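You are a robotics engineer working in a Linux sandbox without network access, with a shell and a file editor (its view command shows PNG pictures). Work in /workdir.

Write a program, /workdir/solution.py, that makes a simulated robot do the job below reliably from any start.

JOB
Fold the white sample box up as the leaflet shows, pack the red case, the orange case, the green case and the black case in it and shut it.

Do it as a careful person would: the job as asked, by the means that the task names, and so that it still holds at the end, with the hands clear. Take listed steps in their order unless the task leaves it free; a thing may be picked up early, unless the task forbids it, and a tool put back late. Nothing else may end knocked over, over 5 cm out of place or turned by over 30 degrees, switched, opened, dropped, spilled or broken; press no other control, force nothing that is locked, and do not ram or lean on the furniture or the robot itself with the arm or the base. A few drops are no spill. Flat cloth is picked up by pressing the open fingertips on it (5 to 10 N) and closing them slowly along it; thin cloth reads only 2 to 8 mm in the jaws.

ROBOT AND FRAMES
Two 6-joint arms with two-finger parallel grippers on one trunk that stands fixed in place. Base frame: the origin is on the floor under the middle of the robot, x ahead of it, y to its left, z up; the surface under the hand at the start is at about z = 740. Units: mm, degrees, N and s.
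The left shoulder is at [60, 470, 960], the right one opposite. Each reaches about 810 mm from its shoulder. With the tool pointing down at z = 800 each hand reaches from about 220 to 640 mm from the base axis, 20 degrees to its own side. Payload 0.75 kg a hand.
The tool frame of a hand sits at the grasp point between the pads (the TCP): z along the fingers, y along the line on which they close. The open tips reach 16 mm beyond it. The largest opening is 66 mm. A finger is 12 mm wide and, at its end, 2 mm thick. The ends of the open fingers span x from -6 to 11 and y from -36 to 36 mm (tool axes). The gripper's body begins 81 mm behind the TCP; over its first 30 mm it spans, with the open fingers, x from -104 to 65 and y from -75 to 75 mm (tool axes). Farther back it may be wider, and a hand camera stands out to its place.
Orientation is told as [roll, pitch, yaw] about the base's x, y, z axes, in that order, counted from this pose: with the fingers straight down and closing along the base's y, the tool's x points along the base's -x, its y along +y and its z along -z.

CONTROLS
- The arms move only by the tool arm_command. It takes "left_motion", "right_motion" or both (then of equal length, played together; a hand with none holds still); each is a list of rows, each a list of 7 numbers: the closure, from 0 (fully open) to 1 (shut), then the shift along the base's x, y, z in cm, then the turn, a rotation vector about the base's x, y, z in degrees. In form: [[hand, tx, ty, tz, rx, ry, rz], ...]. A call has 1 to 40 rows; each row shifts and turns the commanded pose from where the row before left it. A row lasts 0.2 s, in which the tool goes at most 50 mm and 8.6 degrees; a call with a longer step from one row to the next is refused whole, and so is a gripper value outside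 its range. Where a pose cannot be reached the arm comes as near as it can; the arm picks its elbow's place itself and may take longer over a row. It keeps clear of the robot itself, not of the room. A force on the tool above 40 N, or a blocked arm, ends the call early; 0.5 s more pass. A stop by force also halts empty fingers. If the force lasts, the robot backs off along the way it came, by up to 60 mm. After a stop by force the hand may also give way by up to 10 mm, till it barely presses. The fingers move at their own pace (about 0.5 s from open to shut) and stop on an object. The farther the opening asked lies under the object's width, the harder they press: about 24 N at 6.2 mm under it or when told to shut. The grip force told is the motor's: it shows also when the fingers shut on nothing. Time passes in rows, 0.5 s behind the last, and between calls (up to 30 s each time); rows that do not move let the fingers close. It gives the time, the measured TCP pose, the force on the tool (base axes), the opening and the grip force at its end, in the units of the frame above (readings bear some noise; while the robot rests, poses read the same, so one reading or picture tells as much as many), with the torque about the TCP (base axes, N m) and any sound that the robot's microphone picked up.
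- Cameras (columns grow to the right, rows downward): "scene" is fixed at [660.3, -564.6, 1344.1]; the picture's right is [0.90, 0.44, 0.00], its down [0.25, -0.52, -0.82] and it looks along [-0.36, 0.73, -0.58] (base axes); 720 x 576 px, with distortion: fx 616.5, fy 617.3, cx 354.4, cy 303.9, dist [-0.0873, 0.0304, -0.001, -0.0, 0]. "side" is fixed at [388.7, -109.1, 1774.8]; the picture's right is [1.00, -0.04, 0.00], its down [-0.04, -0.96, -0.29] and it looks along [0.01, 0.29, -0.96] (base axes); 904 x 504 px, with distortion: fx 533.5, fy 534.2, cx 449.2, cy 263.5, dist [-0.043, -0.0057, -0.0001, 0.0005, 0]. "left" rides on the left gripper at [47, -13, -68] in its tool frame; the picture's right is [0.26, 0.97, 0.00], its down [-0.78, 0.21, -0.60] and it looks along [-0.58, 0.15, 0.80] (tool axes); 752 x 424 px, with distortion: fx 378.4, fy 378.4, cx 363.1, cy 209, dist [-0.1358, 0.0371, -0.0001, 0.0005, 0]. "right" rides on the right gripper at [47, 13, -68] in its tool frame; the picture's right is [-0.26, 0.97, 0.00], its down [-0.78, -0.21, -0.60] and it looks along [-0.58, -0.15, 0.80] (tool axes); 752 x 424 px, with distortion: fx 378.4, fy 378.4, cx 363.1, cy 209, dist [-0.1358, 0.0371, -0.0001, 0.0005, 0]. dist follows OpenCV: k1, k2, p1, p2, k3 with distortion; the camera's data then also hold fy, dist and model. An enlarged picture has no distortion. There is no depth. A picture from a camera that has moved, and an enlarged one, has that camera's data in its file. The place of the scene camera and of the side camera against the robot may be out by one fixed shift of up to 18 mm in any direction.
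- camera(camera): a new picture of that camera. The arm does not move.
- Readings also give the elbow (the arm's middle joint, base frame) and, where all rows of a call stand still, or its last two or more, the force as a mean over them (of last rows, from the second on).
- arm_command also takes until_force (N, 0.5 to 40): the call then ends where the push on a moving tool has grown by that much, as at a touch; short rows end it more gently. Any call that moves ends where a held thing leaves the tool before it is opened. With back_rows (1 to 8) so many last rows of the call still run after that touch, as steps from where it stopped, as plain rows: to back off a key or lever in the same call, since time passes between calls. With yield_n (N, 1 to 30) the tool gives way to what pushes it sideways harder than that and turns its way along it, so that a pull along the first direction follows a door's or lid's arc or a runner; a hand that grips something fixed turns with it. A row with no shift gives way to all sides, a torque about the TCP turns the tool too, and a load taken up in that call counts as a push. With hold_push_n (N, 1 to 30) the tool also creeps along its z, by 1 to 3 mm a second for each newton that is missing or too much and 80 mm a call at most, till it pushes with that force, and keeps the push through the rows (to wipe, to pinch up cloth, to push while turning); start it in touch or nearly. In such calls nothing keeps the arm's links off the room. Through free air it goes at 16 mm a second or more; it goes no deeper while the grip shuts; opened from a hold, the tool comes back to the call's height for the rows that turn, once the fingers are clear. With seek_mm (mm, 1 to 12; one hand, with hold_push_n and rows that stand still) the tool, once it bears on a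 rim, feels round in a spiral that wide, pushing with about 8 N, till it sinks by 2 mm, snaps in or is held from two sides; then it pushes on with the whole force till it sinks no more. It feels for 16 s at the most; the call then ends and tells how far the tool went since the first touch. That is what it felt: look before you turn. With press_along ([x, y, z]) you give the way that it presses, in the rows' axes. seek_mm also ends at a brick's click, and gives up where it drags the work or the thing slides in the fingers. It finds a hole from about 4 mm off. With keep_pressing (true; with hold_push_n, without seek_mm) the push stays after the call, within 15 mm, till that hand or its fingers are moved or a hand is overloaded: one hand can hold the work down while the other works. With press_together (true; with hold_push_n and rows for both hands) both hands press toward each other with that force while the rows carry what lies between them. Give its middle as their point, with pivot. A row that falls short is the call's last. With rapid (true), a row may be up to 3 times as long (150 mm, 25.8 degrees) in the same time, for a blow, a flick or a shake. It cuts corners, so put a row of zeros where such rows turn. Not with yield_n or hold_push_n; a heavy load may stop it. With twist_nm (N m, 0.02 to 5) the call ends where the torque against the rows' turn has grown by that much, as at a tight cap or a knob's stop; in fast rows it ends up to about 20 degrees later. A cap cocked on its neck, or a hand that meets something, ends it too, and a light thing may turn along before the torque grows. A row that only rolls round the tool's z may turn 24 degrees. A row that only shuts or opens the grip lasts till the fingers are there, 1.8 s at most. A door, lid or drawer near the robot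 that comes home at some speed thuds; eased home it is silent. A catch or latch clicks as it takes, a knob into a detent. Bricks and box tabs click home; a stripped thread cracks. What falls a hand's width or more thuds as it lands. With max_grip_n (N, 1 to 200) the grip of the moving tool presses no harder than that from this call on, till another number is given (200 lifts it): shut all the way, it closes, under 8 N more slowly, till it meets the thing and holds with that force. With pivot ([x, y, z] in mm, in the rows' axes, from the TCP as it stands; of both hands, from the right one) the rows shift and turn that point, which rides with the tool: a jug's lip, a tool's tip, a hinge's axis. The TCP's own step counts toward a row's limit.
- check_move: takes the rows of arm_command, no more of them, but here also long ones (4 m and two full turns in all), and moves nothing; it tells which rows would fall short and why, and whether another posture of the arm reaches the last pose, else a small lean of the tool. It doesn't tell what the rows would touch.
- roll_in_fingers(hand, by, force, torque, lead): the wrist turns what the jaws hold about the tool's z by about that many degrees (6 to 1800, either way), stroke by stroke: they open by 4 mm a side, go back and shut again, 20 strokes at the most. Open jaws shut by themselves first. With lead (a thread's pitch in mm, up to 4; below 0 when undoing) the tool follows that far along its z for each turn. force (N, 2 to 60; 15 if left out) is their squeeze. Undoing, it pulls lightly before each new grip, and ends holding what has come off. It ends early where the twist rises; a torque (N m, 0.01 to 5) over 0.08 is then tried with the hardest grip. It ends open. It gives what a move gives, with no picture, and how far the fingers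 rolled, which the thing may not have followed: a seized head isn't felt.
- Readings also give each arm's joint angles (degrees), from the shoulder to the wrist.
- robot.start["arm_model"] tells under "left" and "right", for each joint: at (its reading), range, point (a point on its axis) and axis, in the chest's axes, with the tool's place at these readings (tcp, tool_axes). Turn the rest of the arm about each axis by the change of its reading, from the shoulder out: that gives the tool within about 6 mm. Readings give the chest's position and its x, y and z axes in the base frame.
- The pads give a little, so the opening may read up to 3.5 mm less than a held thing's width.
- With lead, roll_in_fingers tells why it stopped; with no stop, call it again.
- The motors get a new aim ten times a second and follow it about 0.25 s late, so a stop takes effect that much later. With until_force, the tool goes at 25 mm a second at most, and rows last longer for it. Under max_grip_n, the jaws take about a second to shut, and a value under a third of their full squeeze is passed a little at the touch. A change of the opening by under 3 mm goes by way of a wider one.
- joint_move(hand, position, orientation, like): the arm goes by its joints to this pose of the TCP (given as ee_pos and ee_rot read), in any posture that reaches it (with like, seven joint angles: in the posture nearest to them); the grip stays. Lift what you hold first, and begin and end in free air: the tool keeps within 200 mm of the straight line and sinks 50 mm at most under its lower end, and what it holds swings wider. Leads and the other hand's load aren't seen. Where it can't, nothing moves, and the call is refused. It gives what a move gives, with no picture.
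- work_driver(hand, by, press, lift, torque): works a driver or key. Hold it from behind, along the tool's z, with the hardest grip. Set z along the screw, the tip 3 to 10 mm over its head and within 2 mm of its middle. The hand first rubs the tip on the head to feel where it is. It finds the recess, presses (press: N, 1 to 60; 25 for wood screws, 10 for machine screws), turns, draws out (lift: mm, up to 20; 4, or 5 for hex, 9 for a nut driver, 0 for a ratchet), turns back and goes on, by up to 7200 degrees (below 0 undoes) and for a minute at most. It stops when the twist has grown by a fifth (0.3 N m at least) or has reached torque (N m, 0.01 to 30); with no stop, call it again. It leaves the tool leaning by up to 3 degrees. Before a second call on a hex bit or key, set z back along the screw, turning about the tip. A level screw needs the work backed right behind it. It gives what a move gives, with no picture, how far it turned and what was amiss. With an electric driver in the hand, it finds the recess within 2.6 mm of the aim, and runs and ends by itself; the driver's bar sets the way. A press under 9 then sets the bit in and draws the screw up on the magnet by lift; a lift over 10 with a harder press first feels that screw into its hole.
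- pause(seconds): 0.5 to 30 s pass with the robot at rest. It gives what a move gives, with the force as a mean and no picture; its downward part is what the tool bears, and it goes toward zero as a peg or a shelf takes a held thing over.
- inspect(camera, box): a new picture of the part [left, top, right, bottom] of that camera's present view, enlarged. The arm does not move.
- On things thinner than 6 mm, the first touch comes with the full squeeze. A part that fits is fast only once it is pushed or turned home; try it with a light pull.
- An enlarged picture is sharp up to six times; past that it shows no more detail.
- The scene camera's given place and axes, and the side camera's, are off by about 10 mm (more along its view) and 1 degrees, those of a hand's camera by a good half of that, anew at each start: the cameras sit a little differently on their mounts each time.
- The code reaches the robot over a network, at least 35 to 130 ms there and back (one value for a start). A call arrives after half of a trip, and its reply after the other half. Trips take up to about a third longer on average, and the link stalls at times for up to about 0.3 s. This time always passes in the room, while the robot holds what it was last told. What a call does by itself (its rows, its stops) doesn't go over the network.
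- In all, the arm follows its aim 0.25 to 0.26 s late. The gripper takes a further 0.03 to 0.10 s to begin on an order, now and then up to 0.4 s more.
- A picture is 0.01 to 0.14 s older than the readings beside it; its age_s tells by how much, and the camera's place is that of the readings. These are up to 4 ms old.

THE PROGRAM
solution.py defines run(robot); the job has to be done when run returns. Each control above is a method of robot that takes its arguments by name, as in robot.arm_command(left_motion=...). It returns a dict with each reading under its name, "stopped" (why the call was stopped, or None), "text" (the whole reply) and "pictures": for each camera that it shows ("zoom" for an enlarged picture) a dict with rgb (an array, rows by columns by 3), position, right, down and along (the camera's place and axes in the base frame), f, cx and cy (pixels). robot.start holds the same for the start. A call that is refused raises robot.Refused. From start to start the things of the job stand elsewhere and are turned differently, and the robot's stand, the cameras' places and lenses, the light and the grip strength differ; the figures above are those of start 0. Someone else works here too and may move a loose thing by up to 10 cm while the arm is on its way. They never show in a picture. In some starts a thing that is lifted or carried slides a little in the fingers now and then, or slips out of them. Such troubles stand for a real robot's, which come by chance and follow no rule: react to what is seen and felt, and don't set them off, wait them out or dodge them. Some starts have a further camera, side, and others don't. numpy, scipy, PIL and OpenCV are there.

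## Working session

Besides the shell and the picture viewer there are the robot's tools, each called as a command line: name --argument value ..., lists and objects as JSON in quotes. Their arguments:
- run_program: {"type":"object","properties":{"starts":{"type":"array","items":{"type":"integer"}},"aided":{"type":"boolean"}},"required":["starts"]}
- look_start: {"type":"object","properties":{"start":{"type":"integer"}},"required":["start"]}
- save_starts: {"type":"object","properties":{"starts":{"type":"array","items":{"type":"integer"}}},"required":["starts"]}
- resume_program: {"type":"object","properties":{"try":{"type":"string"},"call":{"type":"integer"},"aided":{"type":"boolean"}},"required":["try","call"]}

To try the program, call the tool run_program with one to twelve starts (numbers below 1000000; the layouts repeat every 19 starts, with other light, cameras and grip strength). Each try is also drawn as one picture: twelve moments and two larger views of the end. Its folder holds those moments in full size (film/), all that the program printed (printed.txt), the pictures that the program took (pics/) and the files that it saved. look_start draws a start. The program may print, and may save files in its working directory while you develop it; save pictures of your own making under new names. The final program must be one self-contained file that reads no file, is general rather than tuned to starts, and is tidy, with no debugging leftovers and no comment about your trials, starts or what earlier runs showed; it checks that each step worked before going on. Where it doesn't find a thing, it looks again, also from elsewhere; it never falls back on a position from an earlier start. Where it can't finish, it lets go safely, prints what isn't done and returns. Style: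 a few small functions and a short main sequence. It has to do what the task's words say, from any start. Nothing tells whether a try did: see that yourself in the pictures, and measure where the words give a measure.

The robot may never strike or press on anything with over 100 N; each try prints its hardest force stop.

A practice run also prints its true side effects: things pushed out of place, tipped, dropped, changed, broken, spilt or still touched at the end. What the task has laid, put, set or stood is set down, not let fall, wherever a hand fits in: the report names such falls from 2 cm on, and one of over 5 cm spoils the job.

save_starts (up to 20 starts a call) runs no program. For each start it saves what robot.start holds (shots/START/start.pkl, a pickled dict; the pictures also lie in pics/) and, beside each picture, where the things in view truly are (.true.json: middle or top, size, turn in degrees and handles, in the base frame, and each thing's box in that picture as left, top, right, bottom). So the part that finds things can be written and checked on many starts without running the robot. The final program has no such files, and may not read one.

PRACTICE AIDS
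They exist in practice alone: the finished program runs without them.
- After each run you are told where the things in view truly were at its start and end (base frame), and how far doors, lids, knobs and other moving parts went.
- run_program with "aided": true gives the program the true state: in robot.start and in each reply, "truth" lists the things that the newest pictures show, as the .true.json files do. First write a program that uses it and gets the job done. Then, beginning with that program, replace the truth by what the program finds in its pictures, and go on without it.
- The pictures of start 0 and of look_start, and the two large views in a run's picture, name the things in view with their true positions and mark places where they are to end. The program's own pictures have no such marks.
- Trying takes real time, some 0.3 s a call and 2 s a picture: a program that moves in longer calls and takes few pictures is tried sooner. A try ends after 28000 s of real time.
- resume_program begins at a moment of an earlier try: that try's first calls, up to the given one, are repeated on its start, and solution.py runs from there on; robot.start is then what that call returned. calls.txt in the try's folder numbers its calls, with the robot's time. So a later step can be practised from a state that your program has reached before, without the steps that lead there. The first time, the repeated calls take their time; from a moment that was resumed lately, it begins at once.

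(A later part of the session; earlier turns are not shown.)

```bash
cd /workdir; cat src/e_fold.py
```

```text
# ---------------------------------------------------------------- folding
# A stance is the way round (1 or -1) that a hand stands on a crease.
# A path is a list of stages; a stage is a speed and a list of (fingertip pose, opening, downward push).
INNER, MIDDLE, OUTER = -1, 0, 1


def hinge(frames, name):
    """Frame on a panel's crease: x along it, y toward the panel when flat, z up from its parent."""
    point, axis = crease(name)
    return frames[NAMES.index(PANELS[name][0])] @ frame(np.array([axis, np.cross(Z, axis), Z]).T, point)


def jaws(place, stance, finger, y, z, roll, width, push=0., order=None, shove=0.):
    """Waypoint with one fingertip at (y, z) of a hinge frame; a positive roll raises the outer finger."""
    rotation = turn(X * roll) @ hand_pose(Z, -Z, Y * stance)[:3, :3]
    middle = np.array([0, y, z]) - finger * width / 2 * np.array([0, cos(roll), sin(roll)])
    return place @ frame(rotation, middle), width if order is None else order, -push * Z - shove * place[:3, 1]


def perform(arm, path):
    for speed, points in path:
        poses, widths, pushes = zip(*points)
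        if speed:
            arm.follow(poses, widths, speed, pushes, free=speed >= 100)
        else:
            arm.swing(poses[0], widths[0])


def opening(length, inside, roll, angle):
    """Opening at which the outer finger touches a flap while the inner one stands this far inside its crease."""
    lead = angle - roll
    at_edge = length * cos(lead) + inside * cos(roll) + HALF * sin(lead) - .1 * (length * sin(lead) - inside * sin(roll))
    at_tip = (HALF + inside * sin(angle) + HALF * cos(angle)) / sin(max(lead, 60))
    return max(at_edge, at_tip) if lead > 70 else at_edge


def stroke_steps(length, rest, inside, goal):
    """Angle of the flap, roll of the hand and opening in a stroke. The flap's edge sticks to the pad until it is
    steep enough to slide up it."""
    height, steps = max(length * sin(rest) - HALF * cos(rest) - HALF, 0), []
    for roll in np.arange(0, 41 if rest < 8 else 49, 4):
        lead = np.degrees(np.arcsin(min((height + inside * sin(roll)) / length, sin(72))))
        steps.append((roll + lead, roll))
    if lead > 58:
        steps += [(angle, min(roll, 150 - .7 * angle)) for angle in np.arange(roll + lead + 6, 95 + 2 * inside, 6)]
    return [(angle, roll, opening(length, inside, roll, angle)) for angle, roll in steps if angle <= goal]


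def between(place, stance, inner, outer, push=0., load=0.):
    """Waypoint with the two fingertips at these (y, z) of a hinge frame."""
    span = np.subtract(outer, inner)
    width = min(np.linalg.norm(span), OPEN)
    return jaws(place, stance, INNER, *inner, heading(span), width, push, max(width - load, 0))


def let_go(arm, place, stance, inside, roll, by):
    """Open the fingers round the inner one, so that the flap springs back without dragging the box, and rise."""
    def at(width, z=HALF, push=0., order=None):
        return jaws(place, stance, INNER, -inside, z, roll, min(width, OPEN), push, order)

    widths = np.linspace(arm.width, min(arm.width + by, OPEN), int(by / 5) + 2)
    perform(arm, [(90, [at(widths[0], push=8, order=arm.grip)] + [at(width, push=8) for width in widths[1:]] +
                   [at(widths[-1], 6), jaws(place, stance, INNER, -inside, 60, min(roll, 20), OPEN)])])


def inner_finger(arm, place):
    """Where the inner fingertip stands in a hinge frame."""
    tip = np.linalg.inv(place) @ arm.tip
    return tip[:3, 3] - tip[:3, 1] * np.sign(tip[1, 1]) * arm.width / 2


def bite(angle, roll, flat):
    """How far under the flap's width the opening must be asked to bend it without lifting the hand."""
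    if flat:
        return np.interp(roll, [0, 45], [4.6, 3.2])
    return max(np.interp(angle - roll, [8, 20, 45], [4, 2.4, 1.6]), np.interp(angle, [90, 105], [0, 3.2]))


def stroke(arm, place, stance, length, rest, goal, hold):
    """One finger holds the card down inside a crease while the other takes the flap by its edge and folds it over."""
    def at(roll, width, order=None, z=HALF, force=None, out=0., shove=0.):
        return jaws(place, stance, INNER, out - inside, z, roll, width, push if force is None else force, order, shove)

    flat, push = rest < 8, np.interp(rest, [8, 20, 40], [21, 18, 15])
    inside = min(OPEN - 5 - length * cos(rest) - HALF * sin(rest), length - 3)
    width = stroke_steps(length, rest, inside, goal)[0][2]
    first, start = np.interp(rest, [2, 6, 15], [-170 / width, -120 / width, -.5]), min(width + 10, OPEN)
    perform(arm, [(0, [at(first, OPEN, z=65, force=0, out=5 * (not flat))]),
                  (100, [at(first, OPEN, z=28, force=0, out=5 * (not flat)), at(first, start, z=9, force=0)])])
    arm.settle(at(first, start, z=9)[0], 3., 1)
    perform(arm, [(50, [at(first, start, z=1, force=0), at(first, start, force=15)])])
    log('  land', inner_finger(arm, place), 'in %.1f' % inside, arm.force.round())  #D
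    place = place @ frame(origin=Z * np.clip(inner_finger(arm, place)[2] - HALF, -3, 3))
    if rest < 42:
        under = bite(rest, 0, flat)
        for _ in range(4):
            order = (arm.width if arm.squeeze > 2 else min(width + 1.5 * (not flat), arm.grip + under - 3.5)) - under
            perform(arm, [(90, [at(first, order + under, order)])])
            if arm.squeeze > 2 * under:
                break
        inside -= np.clip(width - arm.width + .5, -3, 6)
        place = place @ frame(origin=Y * (inner_finger(arm, place)[1] + inside))
        log('  held inside %.1f w %.1f sq %.0f' % (inside, arm.width, arm.squeeze))  #D
    steps = stroke_steps(length, rest, inside, goal)
    spare = arm.width - steps[0][2] if rest < 42 else 0
    for part in (steps[:5], steps[4:8], steps[7:]) if rest < 30 else [steps]:
        spare = arm.width - part[0][2] if flat else spare
        points = [at(roll, w + spare, min(w + spare - bite(angle, roll, flat), arm.grip), shove=2) for angle, roll, w in part[1:]]
        perform(arm, [(np.interp(rest, [8, 35], [28, 55]), points)])
        angle, roll, _ = part[-1]
        log('  part %.0f' % angle, inner_finger(arm, place), 'w %.1f/%.1f sq %.0f' % (arm.width, part[-1][2], arm.squeeze))  #D
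        if flat and arm.width < arm.grip + .5:
            break
    if hold and angle > goal - 25:
        arm.robot.pause(seconds=hold)
    let_go(arm, place, stance, inside, roll, np.interp(angle, [40, 90, 140], [8, 20, 45]))


def sweep(arm, place, stance, length, rest, goal, hold):
    """Fold a flap that already stands right over, the outer fingertip circling the crease."""
    inner = (-min(length + 4, OPEN - 3 - length * (cos(rest) - .1)), HALF)

    def at(angle, push=14.):
        radius, off = np.interp(angle, [rest, 100, 180], [12, 26, 28]), np.interp(angle, [rest, 100], [12, 2])
        return between(place, stance, inner, radius * np.array([cos(angle), sin(angle)]) +
                       off * np.array([sin(angle), -cos(angle)]), push)

    def open_at(z, push=0., wide=0.):
        return jaws(place, stance, INNER, inner[0] + wide, z, 1, OPEN, push)

    perform(arm, [(0, [open_at(75, wide=9)]), (100, [open_at(28, wide=9), open_at(9, wide=1)]), (40, [open_at(1), open_at(1, 13)]),
                  (55, [at(angle) for angle in np.linspace(rest + 10, goal, 14)])])
    log('  sweep', inner_finger(arm, place), arm.width, arm.squeeze, 'd %.0f' % inner[0])  #D
    arm.robot.pause(seconds=hold)
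    perform(arm, [(90, [at(angle, 9) for angle in np.linspace(goal, 85, 8)] + [jaws(place, stance, INNER, inner[0], 5, 15, OPEN)]),
                  (100, [jaws(place, stance, INNER, inner[0], 70, 10, OPEN)])])


def ray(angle, length):
    return length * np.array([cos(angle), sin(angle)])


def leaning(waypoint, lean):
    """The waypoint with the hand leaning along the crease, and moved a little that way."""
    return waypoint[0] @ frame(turn(Y * lean), (-.8 * lean, 0, -5 * abs(sin(lean)))), *waypoint[1:]


def roll_path(place, stance, lean, front, rim, inner):
    """The inner finger raises the front wall by the inner wall, leads that over the ears and turns it down, while the
    outer finger comes down behind the front wall and backs it."""
    def at(slope, off=0., lift=0., load=0., push=0.):
        wall = min(slope - rim - inner, 91)
        top = np.clip(slope - wall - inner, rim, 92)
        tip = ray(wall, 43.1) + ray(wall + top, 6.7) + ray(slope, 31) + ray(slope - 90, HALF) + ray(max(slope - 90, -40), off)
        roll, depth = np.interp(slope, [60, 90, 150, 180, 268], [-30, -35, -35, -25, 0]), tip @ ray(wall + 90, 1) + HALF
        height = (tip + ray(roll, depth / sin(wall - roll))) @ ray(wall, 1)
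        width = (depth + np.interp(height, [33, 41], [-1, 9]) + off) / sin(wall - roll) * np.interp(wall, [25, 45], [0, 1])
        width = np.clip(width, 3, OPEN)
        return leaning(jaws(place, stance, INNER, tip[0], max(tip[1], 9) + lift, roll, width, push, max(width - load, 0)), lean)

    first = front + rim + inner
    return [at(first, 24, 60), at(first, 24), at(first, 10)] + [at(slope) for slope in np.arange(270, first, -10)[::-1]] + \
        [at(270, load=10), at(270, lift=-4, load=10, push=14)]


def pin_pose(place, stance, z=HALF, push=0.):
    """Waypoint of the hand that holds the bottom down, leaning back over the lid."""
    return jaws(place, stance, INNER, -102, z, 42, 12, push)


def ear_path(box, name, rest, stance, goal=126.):
    """One finger stands on the bottom inside a corner while the other sweeps the ear round toward it."""
    corner = np.sign(PANELS[name][1])
    stand = np.array([22., 32.])

    def at(angle, z=HALF, push=14., wide=0.):
        reach, off = np.interp(angle, [-8, 130], [15, 37]), np.interp(angle, [-8, 130], [21, 2])
        sweep = reach * np.array([sin(angle), -cos(angle)]) - off * np.array([cos(angle), sin(angle)])
        a, b = ((np.array([86.5, 65.7]) - p) * corner for p in (stand, sweep))
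        place = box @ frame(turn(Z * (heading(b - a) - 90)), np.r_[a, 0])
        return jaws(place, stance, INNER, wide, z, 5, min(np.linalg.norm(b - a) + wide, OPEN), push)

    start, back = min(rest - 3, 50), np.linspace(goal, 45, 10)
    return [(0, [at(start, 70, 0, 13)]), (100, [at(start, 22, 0, 13), at(start, 8, 0, 2)]), (50, [at(start, 1, 0), at(start)]),
            (80, [at(angle) for angle in np.linspace(start, goal, 16)]),
            (110, [at(angle) for angle in back] + [at(45, 5, 0), at(45, 70, 0)])]
```

```bash
cd /workdir; cat src/f_steps.py; cat src/dev.py
```

```text
# ---------------------------------------------------------------- the tray
FINGER_PLACES = np.array([(-138, 0), (138, 0), (0, -168)])      # where a finger comes down beside the blank
FOLDS = {  # length of the flap, angle at which it should stay, angle to which it is bent for that
    'side': (42.8, 78, 146), 'rim': (47.1, 28, 146), 'wing': (34.6, 85, 160), 'flap': (35.5, 91, 168)}


def outlooks(world):
    """Pictures of the table: from the fixed cameras with the arms out of the way, then from the hands."""
    for arm in world.arms.values():
        arm.park()
    yield from map(world.view, world.misses)
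    for arm in world.arms.values():
        for x, y in ((420, 200), (420, 0), (560, 100)):
            world.aim(arm, np.array([x, y * arm.sign, TABLE]), 380)
            yield world.view(arm.side)
        arm.park()


def find_blank(world):
    first = [View(name, world.robot.start['pictures'][name]) for name in world.misses]
    for view in itertools.chain(first, outlooks(world)):
        for y in (150, -150):
            world.place(430, y, 0)
            if world.look(view, shift=260, spin=180):
                return
    raise Failed('the flat box was not found')


def outline(points):
    return cv2.convexHull(np.array(points, 'f4')[:, :2].copy())


def depth_in(hull, point):
    return cv2.pointPolygonTest(hull, (float(point[0]), float(point[1])), True)


def crowding(world, shape, pose, fingers):
    """How far the cases would be in the way of the box, or of fingers beside it, if it stood at this pose."""
    cases = [apply(np.linalg.inv(pose), case[:3, 3]) for case in world.cases.values()]
    return sum(max(depth_in(shape, case) + 42, 65 - np.linalg.norm(case[:2] - fingers, axis=1).min(), 0) for case in cases)


def footprint(world):
    return outline(apply(np.linalg.inv(world.box()), world.corners()))


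def choose_station(world, arm):
    """A pose for folding, near the blank's own: well within the arm's reach, off the robot and clear of the cases."""
    def cost(pose):
        across, along, _ = apply(np.linalg.inv(box), pose[:3, 3])
        return max(across * np.sign(box[0, 0]), .3 * abs(across)) + .2 * abs(along) + 3 * max(380 - pose[0, 3], 0) + \
            1.5 * crowding(world, shape, pose, FINGER_PLACES) + 1.5 * max(np.linalg.norm((pose[:3, 3] - arm.shoulder)[:2]) - 415, 0)

    box, shape = world.box(), footprint(world)
    return min((frame(box[:3, :3], spot) for spot in level_grid((400, 230 * arm.sign), 110, box[2, 3], 10).reshape(-1, 3)), key=cost)


def survey(world):
    """Find the box and the cases, and choose the hand that folds and a clear place for that."""
    find_blank(world)
    arm = min(world.arms.values(), key=lambda arm: np.linalg.norm(world.state[:3] - arm.shoulder))
    world.other(arm).park()
    world.calibrate(arm)
    arm.park()
    for view in map(world.view, world.misses):
        world.look(view, shift=27, spin=6)
        note_cases(world, view)
    world.table = outline([*world.corners(), *(case[:3, 3] for case in world.cases.values())])
    world.station = choose_station(world, arm)
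    log('station', world.station[:2, 3], {c: p[:2, 3] for c, p in world.cases.items()})  #D
    return arm


def attempt(move, arm, *details):
    """Make a move on the box; if the arm is stopped, let go and rise."""
    try:
        return move(arm, *details)
    except Failed as failure:
        log('FAIL', failure)  #D
        arm.retreat()


def handiest(arm, poses_for):
    """The stance that suits the wrist better for the fingertip poses of a move."""
    def merit(stance):
        poses = poses_for(stance)
        return min(5, *map(arm.slack, poses)) - .01 * abs(arm.joints_for(poses[0])[5])

    return max((1, -1), key=merit)


def rolling(place, stance):
    """Poses that a hand passes through in a stroke."""
    return [jaws(place, stance, INNER, -22, 0, roll, 40)[0] for roll in (0, 30, 40, 45, 50)]


def drag(arm, start, end):
    """Slide the empty box over the table with the fingertips pressed on its bottom."""
    def at(point, z, push=0., pull=0.):
        pose, width, force = jaws(frame(turn(Z * heading(start - arm.shoulder)), point), 1, MIDDLE, 0, z, 0, 30, push)
        return pose, width, force + pull * unit(end - start)

    perform(arm, [(0, [at(start, 70)]), (100, [at(start, 9)]), (50, [at(start, 1), at(start, HALF, 13)]),
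                  (80, [at(start + (end - start) * share, HALF, 13, 5) for share in (.1, 1)] + [at(end, HALF, 13)]),
                  (100, [at(end, 4), at(end, 70)])])


def slide(arm, start, end, walls):
    """Pinch one of these side walls and slide the box to another pose."""
    grips = [hand_pose((np.sign(PANELS[wall][1][0]) * 88, 5, 22), (0, -sin(tilt), -cos(tilt)), X * stance)
             for tilt in (0, 10, -10, 20, -20, 30, -30) for wall in walls for stance in (1, -1)]
    stages = [advance(start, gap(start, end) * share) for share in (0, .5, 1)]
    grip = max(grips, key=lambda grip: min(6, *(arm.slack(pose @ grip) for pose in stages)) -
               .1 * max(np.ptp([arm.joints_for(pose @ grip)[5] for pose in stages]) - 150, 0))
    arm.swing(shifted(start @ grip, Z * 45), 32)
    arm.follow([start @ grip])
    arm.follow([start @ grip], 0)
    arm.follow([pose @ grip for pose in stages[1:]], speed=110, free=False)
    arm.follow([arm.tip], 26, free=False)
    arm.follow([shifted(arm.tip, Z * 60)], free=False)


def bring(world, arm, goal, spin=12, near=28):
    """Bring the box to a pose unless it is near it. While it is flat, it is only shifted."""
    for slack in (1, 1.3, 1.6):
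        box, walls = world.box(), [wall for wall in ('side+', 'side-') if world.angle(wall) > 65]
        end = frame((goal if walls else box)[:3, :3], np.r_[goal[:2, 3], box[2, 3]])
        if np.linalg.norm(gap(box, end)[:2]) < near * slack and abs(gap(box, end)[5]) < spin * slack:
            return
        log('bring', gap(box, end))  #D
        if walls:
            attempt(slide, arm, box, end, walls)
        else:
            attempt(drag, arm, box[:3, 3], end[:3, 3])
        world.place(*end[:2, 3], heading(end[:, 0]))
        world.doubt(4, *walls)
        world.track(arm)


def flat_hinge(box, name):
    return hinge(panel_frames(box, np.zeros(len(NAMES) - 1)), name)


def stroke_slack(arm, box, name):
    return max(min(map(arm.slack, rolling(flat_hinge(box, name), stance))) for stance in (1, -1))


def bring_for(world, arm, name):
    """Bring the box to its station, turned just so far that the wrist can roll for a stroke on this flap."""
    def cost(pose):
        return abs(gap(world.station, pose)[5]) + 16 * pose[0, 1] + 20 * max(5 - stroke_slack(arm, pose, name), 0)

    goal = min((world.station @ frame(turn(Z * spin)) for spin in range(-40, 41, 4)), key=cost)
    bring(world, arm, goal, 16 if stroke_slack(arm, world.box(), name) > 0 else 4)


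def angles_of(name, most=108):
    return [{name: angle} for angle in range(-6, most, 3)]


def fold(world, arm, name):
    """Work a flap over, stroke by stroke, until it stays up."""
    length, wanted, peak = FOLDS[name.strip('+-')]
    wanted = RIMSET(name, wanted)  #D
    for count in range(12):
        rest = world.angle(name) + .86 * world.angle('inner') * (name == 'rim')
        if rest > wanted - 2 * max(count - 5, 0):
            return
        bring_for(world, arm, name)
        place = hinge(world.frames(), name)
        stance = handiest(arm, functools.partial(rolling, place))
        log('fold', name, '%.0f' % rest, stance)  #D
        if rest > 58 and peak > 146:
            attempt(sweep, arm, place, stance, length, rest, peak, 10)
        else:
            attempt(stroke, arm, place, stance, length, rest, 146, 10 * (name[:4] == 'side'))
        world.doubt(6, *(child for child in NAMES if PANELS[child][0] == name and 'ear' in child))
        world.track(arm, angles_of(name))
    raise Failed(f'the {name} fold does not stay up')


def fold_ear(world, arm, name):
    for _ in range(4):
        bring(world, arm, world.station, 16)
        path_for = functools.partial(ear_path, world.box(), name, world.angle(name))
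        log('ear', name)  #D
        attempt(perform, arm, path_for(handiest(arm, lambda stance: [stage[0][0] for _, stage in path_for(stance)])))
        world.doubt(6, PANELS[name][0])
        world.track(arm, angles_of(name), 36, 25)
        if world.angle(name) > 55:
            return
    raise Failed(f'the {name} does not stay in')


@functools.cache
def roll_poses(stance, lean):
    """Some poses that a hand passes through as it rolls the front wall in, in the box's frame."""
    poses = [point[0] for point in roll_path(flat_hinge(np.eye(4), 'front'), stance, lean, 0, 40, 0)]
    return poses[::-3] + poses[:2]


def roll_way(arm, box, most):
    """The most upright lean, and a stance, in which an arm can roll the front wall in."""
    for lean, stance in itertools.product(sorted(range(-most, most + 1, 5), key=abs), (1, -1)):
        if all(arm.stretch(box @ pose) < 590 and arm.slack(box @ pose) > 4 for pose in roll_poses(stance, lean)):
            return stance, lean


def roll_station(world, arm, helper):
    """A pose near the box's own, clear of the cases, at which one hand reaches the front wall and the other the bottom."""
    def cost(pose):
        move = gap(box, pose)
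        return .15 * np.linalg.norm(move[:2]) + .4 * abs(move[5]) + 2 * max(340 - pose[0, 3], 0) + \
            sum(crowding(world, shape, advance(box, move * share), FINGER_PLACES[2:]) for share in (.5, 1))

    box, shape = world.box(), footprint(world)
    poses = [frame(turn(Z * (90 + turned * arm.sign)), spot) for turned in range(60, 121, 10)
             for spot in level_grid((380, 140 * np.sign(box[1, 3])), 100, box[2, 3], 20).reshape(-1, 3)]
    for pose in sorted(poses, key=cost):
        pins = [pin_pose(flat_hinge(pose, 'front'), stance)[0] for stance in (1, -1)]
        if helper.stretch(pins[0]) < 560 and max(map(helper.slack, pins)) > 4 and roll_way(arm, pose, 30):
            return pose
    raise Failed('there is no place where both hands reach the box')


def pin(arm, place):
    """Hold the box's bottom down."""
    stance = handiest(arm, lambda stance: [pin_pose(place, stance)[0]])
    perform(arm, [(0, [pin_pose(place, stance, 70)]), (100, [pin_pose(place, stance, 10)]),
                  (50, [pin_pose(place, stance, 1), pin_pose(place, stance, push=17)])])
    return True


def roll(arm, world):
    def path():
        return roll_path(hinge(world.frames(), 'front'), *way, *angles)

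    angles = [world.angle(name) for name in ('front', 'rim', 'inner')]
    way = roll_way(arm, world.box(), 45)
    log('roll', way, angles)  #D
    if way is None:
        raise Failed('the front wall is out of reach')
    perform(arm, [(0, path()[:1])])
    world.loosen(3, 1.5)
    world.look(world.view(arm.side), widest=20)
    points = path()
    perform(arm, [(100, points[1:2])])
    arm.settle(points[1][0], 1.5, 2)
    ROLL(arm, points[2:], way)  #D
    arm.follow([arm.tip], 40, free=False)
    arm.retreat()
    SNAP(arm, 'r')  #D


def calibrate_both(world):
    for arm in world.arms.values():
        if arm not in world.calibrated:
            world.other(arm).park()
            world.calibrate(arm)


def lock_front(world, folder):
    """Raise the front wall and roll the inner wall down over the ears until its tabs hold."""
    sprung = [{'front': front, 'rim': rim, 'inner': inner}
              for rim, inner in ((40, 0), (55, 20), (55, 50), (90, 0)) for front in range(0, 80, 3)]
    arm = world.arms['right' if cos(world.state[5]) > 0 else 'left']
    helper = world.other(arm)
    world.station = roll_station(world, arm, helper)
    log('station', world.station[:2, 3], heading(world.station[:, 0]))  #D
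    for _ in range(4):
        world.other(folder).park()
        bring(world, folder, world.station, 8, 16)
        RESET(world, folder)  #D
        calibrate_both(world)
        arm.park()
        if attempt(pin, helper, hinge(world.frames(), 'front')):
            where(world, helper, 'pin')  #D
            attempt(roll, arm, world)
            helper.retreat()
        helper.park()
        for name, angle in (('side+', 86), ('side-', 86), ('front ear+', 84), ('front ear-', 84)):
            world.expect(name, angle, 7)
        world.track(arm, sprung + [{'front': 90, 'rim': 90, 'inner': 90}])
        if world.angle('front') > 82 and world.angle('rim') + world.angle('inner') > 160:
            return
    raise Failed('the front wall does not lock')


def fold_tray(world, arm):
    for name in sorted(('side+', 'side-'), key=lambda name: -min(stroke_slack(arm, world.station, name), 5)):
        fold(world, arm, name)
    for name in ('front ear+', 'back ear+', 'back ear-', 'front ear-'):
        fold_ear(world, arm, name)
    fold(world, arm, 'rim')
    lock_front(world, arm)
# ---- development harness
import pickle, sys, time, os, traceback
np.set_printoptions(precision=1, suppress=True, linewidth=220)
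TRUE={'right side':'side+','left side':'side-','right front ear':'front ear+','left front ear':'front ear-','right back ear':'back ear+','left back ear':'back ear-','front wall':'front','wall top':'rim','inner wall':'inner','back wall':'back','lid':'lid','right lid wing':'wing+','left lid wing':'wing-','lid flap':'flap'}
SHORT=dict(zip(NAMES,'B s+ s- fe+ fe- be+ be- F rim in bk lid w+ w- flap'.split()))
class Rob:
    def __init__(s,r): s.r=r; s.n=0; s.start=r.start; s.Refused=r.Refused; s.last=r.start; s.truth=r.start.get('truth'); s.clock=0; s.trace=[]
    def __getattr__(s,k):
        def f(**kw):
            s.n+=1; r=getattr(s.r,k)(**kw); s.last=r; s.clock=r.get('clock',s.clock)
            if r.get('pictures'): s.truth=r.get('truth')
            if k=='arm_command':
                extra=[' '.join(l for l in r['text'].split('chest axes')[-1].split('\n')[1:] if not l.startswith('stops so far'))]
                if extra and extra[0].strip(): log('   !!',extra[0].strip()[:300])
            return r
        return f
RB=None; LOG=None
def log(*a):
    if LOG: print('[%d %.0fs]'%(RB.n,RB.clock),*a,file=LOG,flush=True)
    else: print(*a)
def truth_angles():
    return {TRUE[t['name'][17:]]:t['now'] for t in RB.truth or [] if t['name'][17:] in TRUE}
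def truth_box():
    for t in RB.truth or []:
        if t['name']=='white sample box': return t
def tstr():
    b=truth_box(); a=truth_angles()
    return ('T(%d %d %d y%d t%d) '%(*b['centre'],b['yaw'],b['tilt']) if b else '')+' '.join('%s=%.0f'%(SHORT[k],a[k]) for k in NAMES if k in a and abs(a[k])>.7)
def overlay(w,view,state):
    im=view.picture['rgb'][...,::-1].copy(); C=w.camera(view.name,view.picture,state)
    for u in project(view.picture,C,box_edges(w.frames(state),C)[1]):
        if abs(u).max()<3000: cv2.circle(im,(int(u[0]*8),int(u[1]*8)),8,(0,0,255),-1,cv2.LINE_AA,3)
    return im
def DEBUG(w,view,state,share):
    global LASTLOOK
    LASTLOOK=view,state,share
    if RB is None: return
    t=truth_angles(); bad=' '.join('%s~%.0f'%(SHORT[k],state[slot(k)]) for k in t if abs(state[slot(k)]-t[k])>5)
    log('look',view.name,'%.2f'%share,'E(%.0f %.0f y%.0f)'%tuple(state[[0,1,5]]),bad,'|',tstr())
    os.makedirs('dbg',exist_ok=True); cv2.imwrite('dbg/%03d_%s.jpg'%(RB.n,view.name),overlay(w,view,state))
    if share<=SURE or bad: pickle.dump((w.state,w.cov,view.name,view.picture),open('dbg/%03d.pkl'%RB.n,'wb'))
def where(w,a,tag=''):
    B=np.linalg.inv(w.box()); log(tag,'tip',apply(B,a.tip[:3,3]),'err',B[:3,:3]@gap(a.true_tool(a.goal)@TIP,a.tip)[:3],'f',a.force.round(),'w',a.width,a.squeeze)
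def snap(w,tag='',centre=(0,-40,30),r=110):
    v=w.view('scene',apply(w.box(),[centre]),r); os.makedirs('dbg',exist_ok=True); cv2.imwrite('dbg/%03d_z%s.jpg'%(RB.n,tag),v.picture['rgb'][...,::-1]); T=list(RB.truth or [])
    if 'side' in w.misses:
        v=w.view('side',apply(w.box(),[centre]),r); cv2.imwrite('dbg/%03d_y%s.jpg'%(RB.n,tag),v.picture['rgb'][...,::-1]); RB.truth=T+list(RB.truth or [])
    log('snap',tag,tstr())
def variant():
    m=re.search(r'start(\d+)',os.getcwd()); return int(m[1])//19 if m else 0
def PAINTS(f):
    global LASTP
    LASTP=f
def WORLD(w):
    global W
    W=w
def SNAP(a,tag):
    where(W,a,tag); lid=not(tag[0] in 'pr'); snap(W,tag,(0,50,50) if lid else (0,-50,30),170 if lid else 110)
_track=World.track
def cheat_track(w,arm,guesses=({},),shift=27,spin=12):
    try: _track(w,arm,guesses,shift,spin); lost=False
    except Failed:
        if not RB.start.get('truth'): raise
        lost=True
    if not RB.start.get('truth'): return
    t=truth_angles(); b=truth_box()
    def wrong(): return [k for k in t if abs(t[k]-w.angle(k))>(9 if k not in('rim','inner') and 'ear' not in k else 16)]
    if lost or wrong() or not b or np.linalg.norm(b['centre'][:2]-w.state[:2])>14:
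        RB.camera(camera='scene'); t=t|truth_angles(); b=truth_box() or b; log('CHEAT','lost'*lost,wrong(),tstr())
        if lost or np.linalg.norm(b['centre'][:2]-w.state[:2])>14: w.place(*b['centre'][:2],b['yaw'])
        for k in (t if lost else wrong()): w.expect(k,t[k],2)
        w.loosen(3,1.5); w.aim(arm,w.state[:3],250); w.look(w.view(arm.side),widest=20)
World.track=cheat_track
if 'run' in globals(): job=run
def run(robot):
    global RB,LOG
    RB=Rob(robot); LOG=open('log.txt','w')
    try: job(RB); log('END')
    except Exception: log("ERR "+" ".join(traceback.format_exc().split("\n")[-7:])[-500:])
def RIMSET(name,wanted): return 60 if name=='rim' and variant()%4==2 else wanted
def ROLL(arm,points,way):
    n=len(points); cuts=sorted({c for c in (n-22,n-18,n-15,n-13,n-11,n-9,n-7,n-5,n-3,n-2,n-1,n) if c>0}); i=0
    for j in cuts:
        perform(arm,[(45 if j<n-12 else 30,points[i:j])]); i=j; heard='click' in arm.reply['text']
        SNAP(arm,'p%d'%(270-10*(n-2-j)))
    place=hinge(W.frames(),'front')
    def pinched(roll,z,push,order=0): return leaning(jaws(place,way[0],MIDDLE,-3.3,z,roll,9,push,order),way[1])
    for k,pts in enumerate(([pinched(10,9,14)],[pinched(-8,9,20)],[pinched(4,8,20)])):
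        if heard or truth_angles().get('rim',0)>80: break
        perform(arm,[(30,pts)]); heard='click' in arm.reply['text']; SNAP(arm,'px%d'%k)
def RESET(w,arm):
    if variant()%4==1 and w.angle('front')<20:
        for wall in ('side+','side-'):
            attempt(slide,arm,w.box(),w.box(),[wall]); w.expect(wall,83,3); w.track(arm)
```

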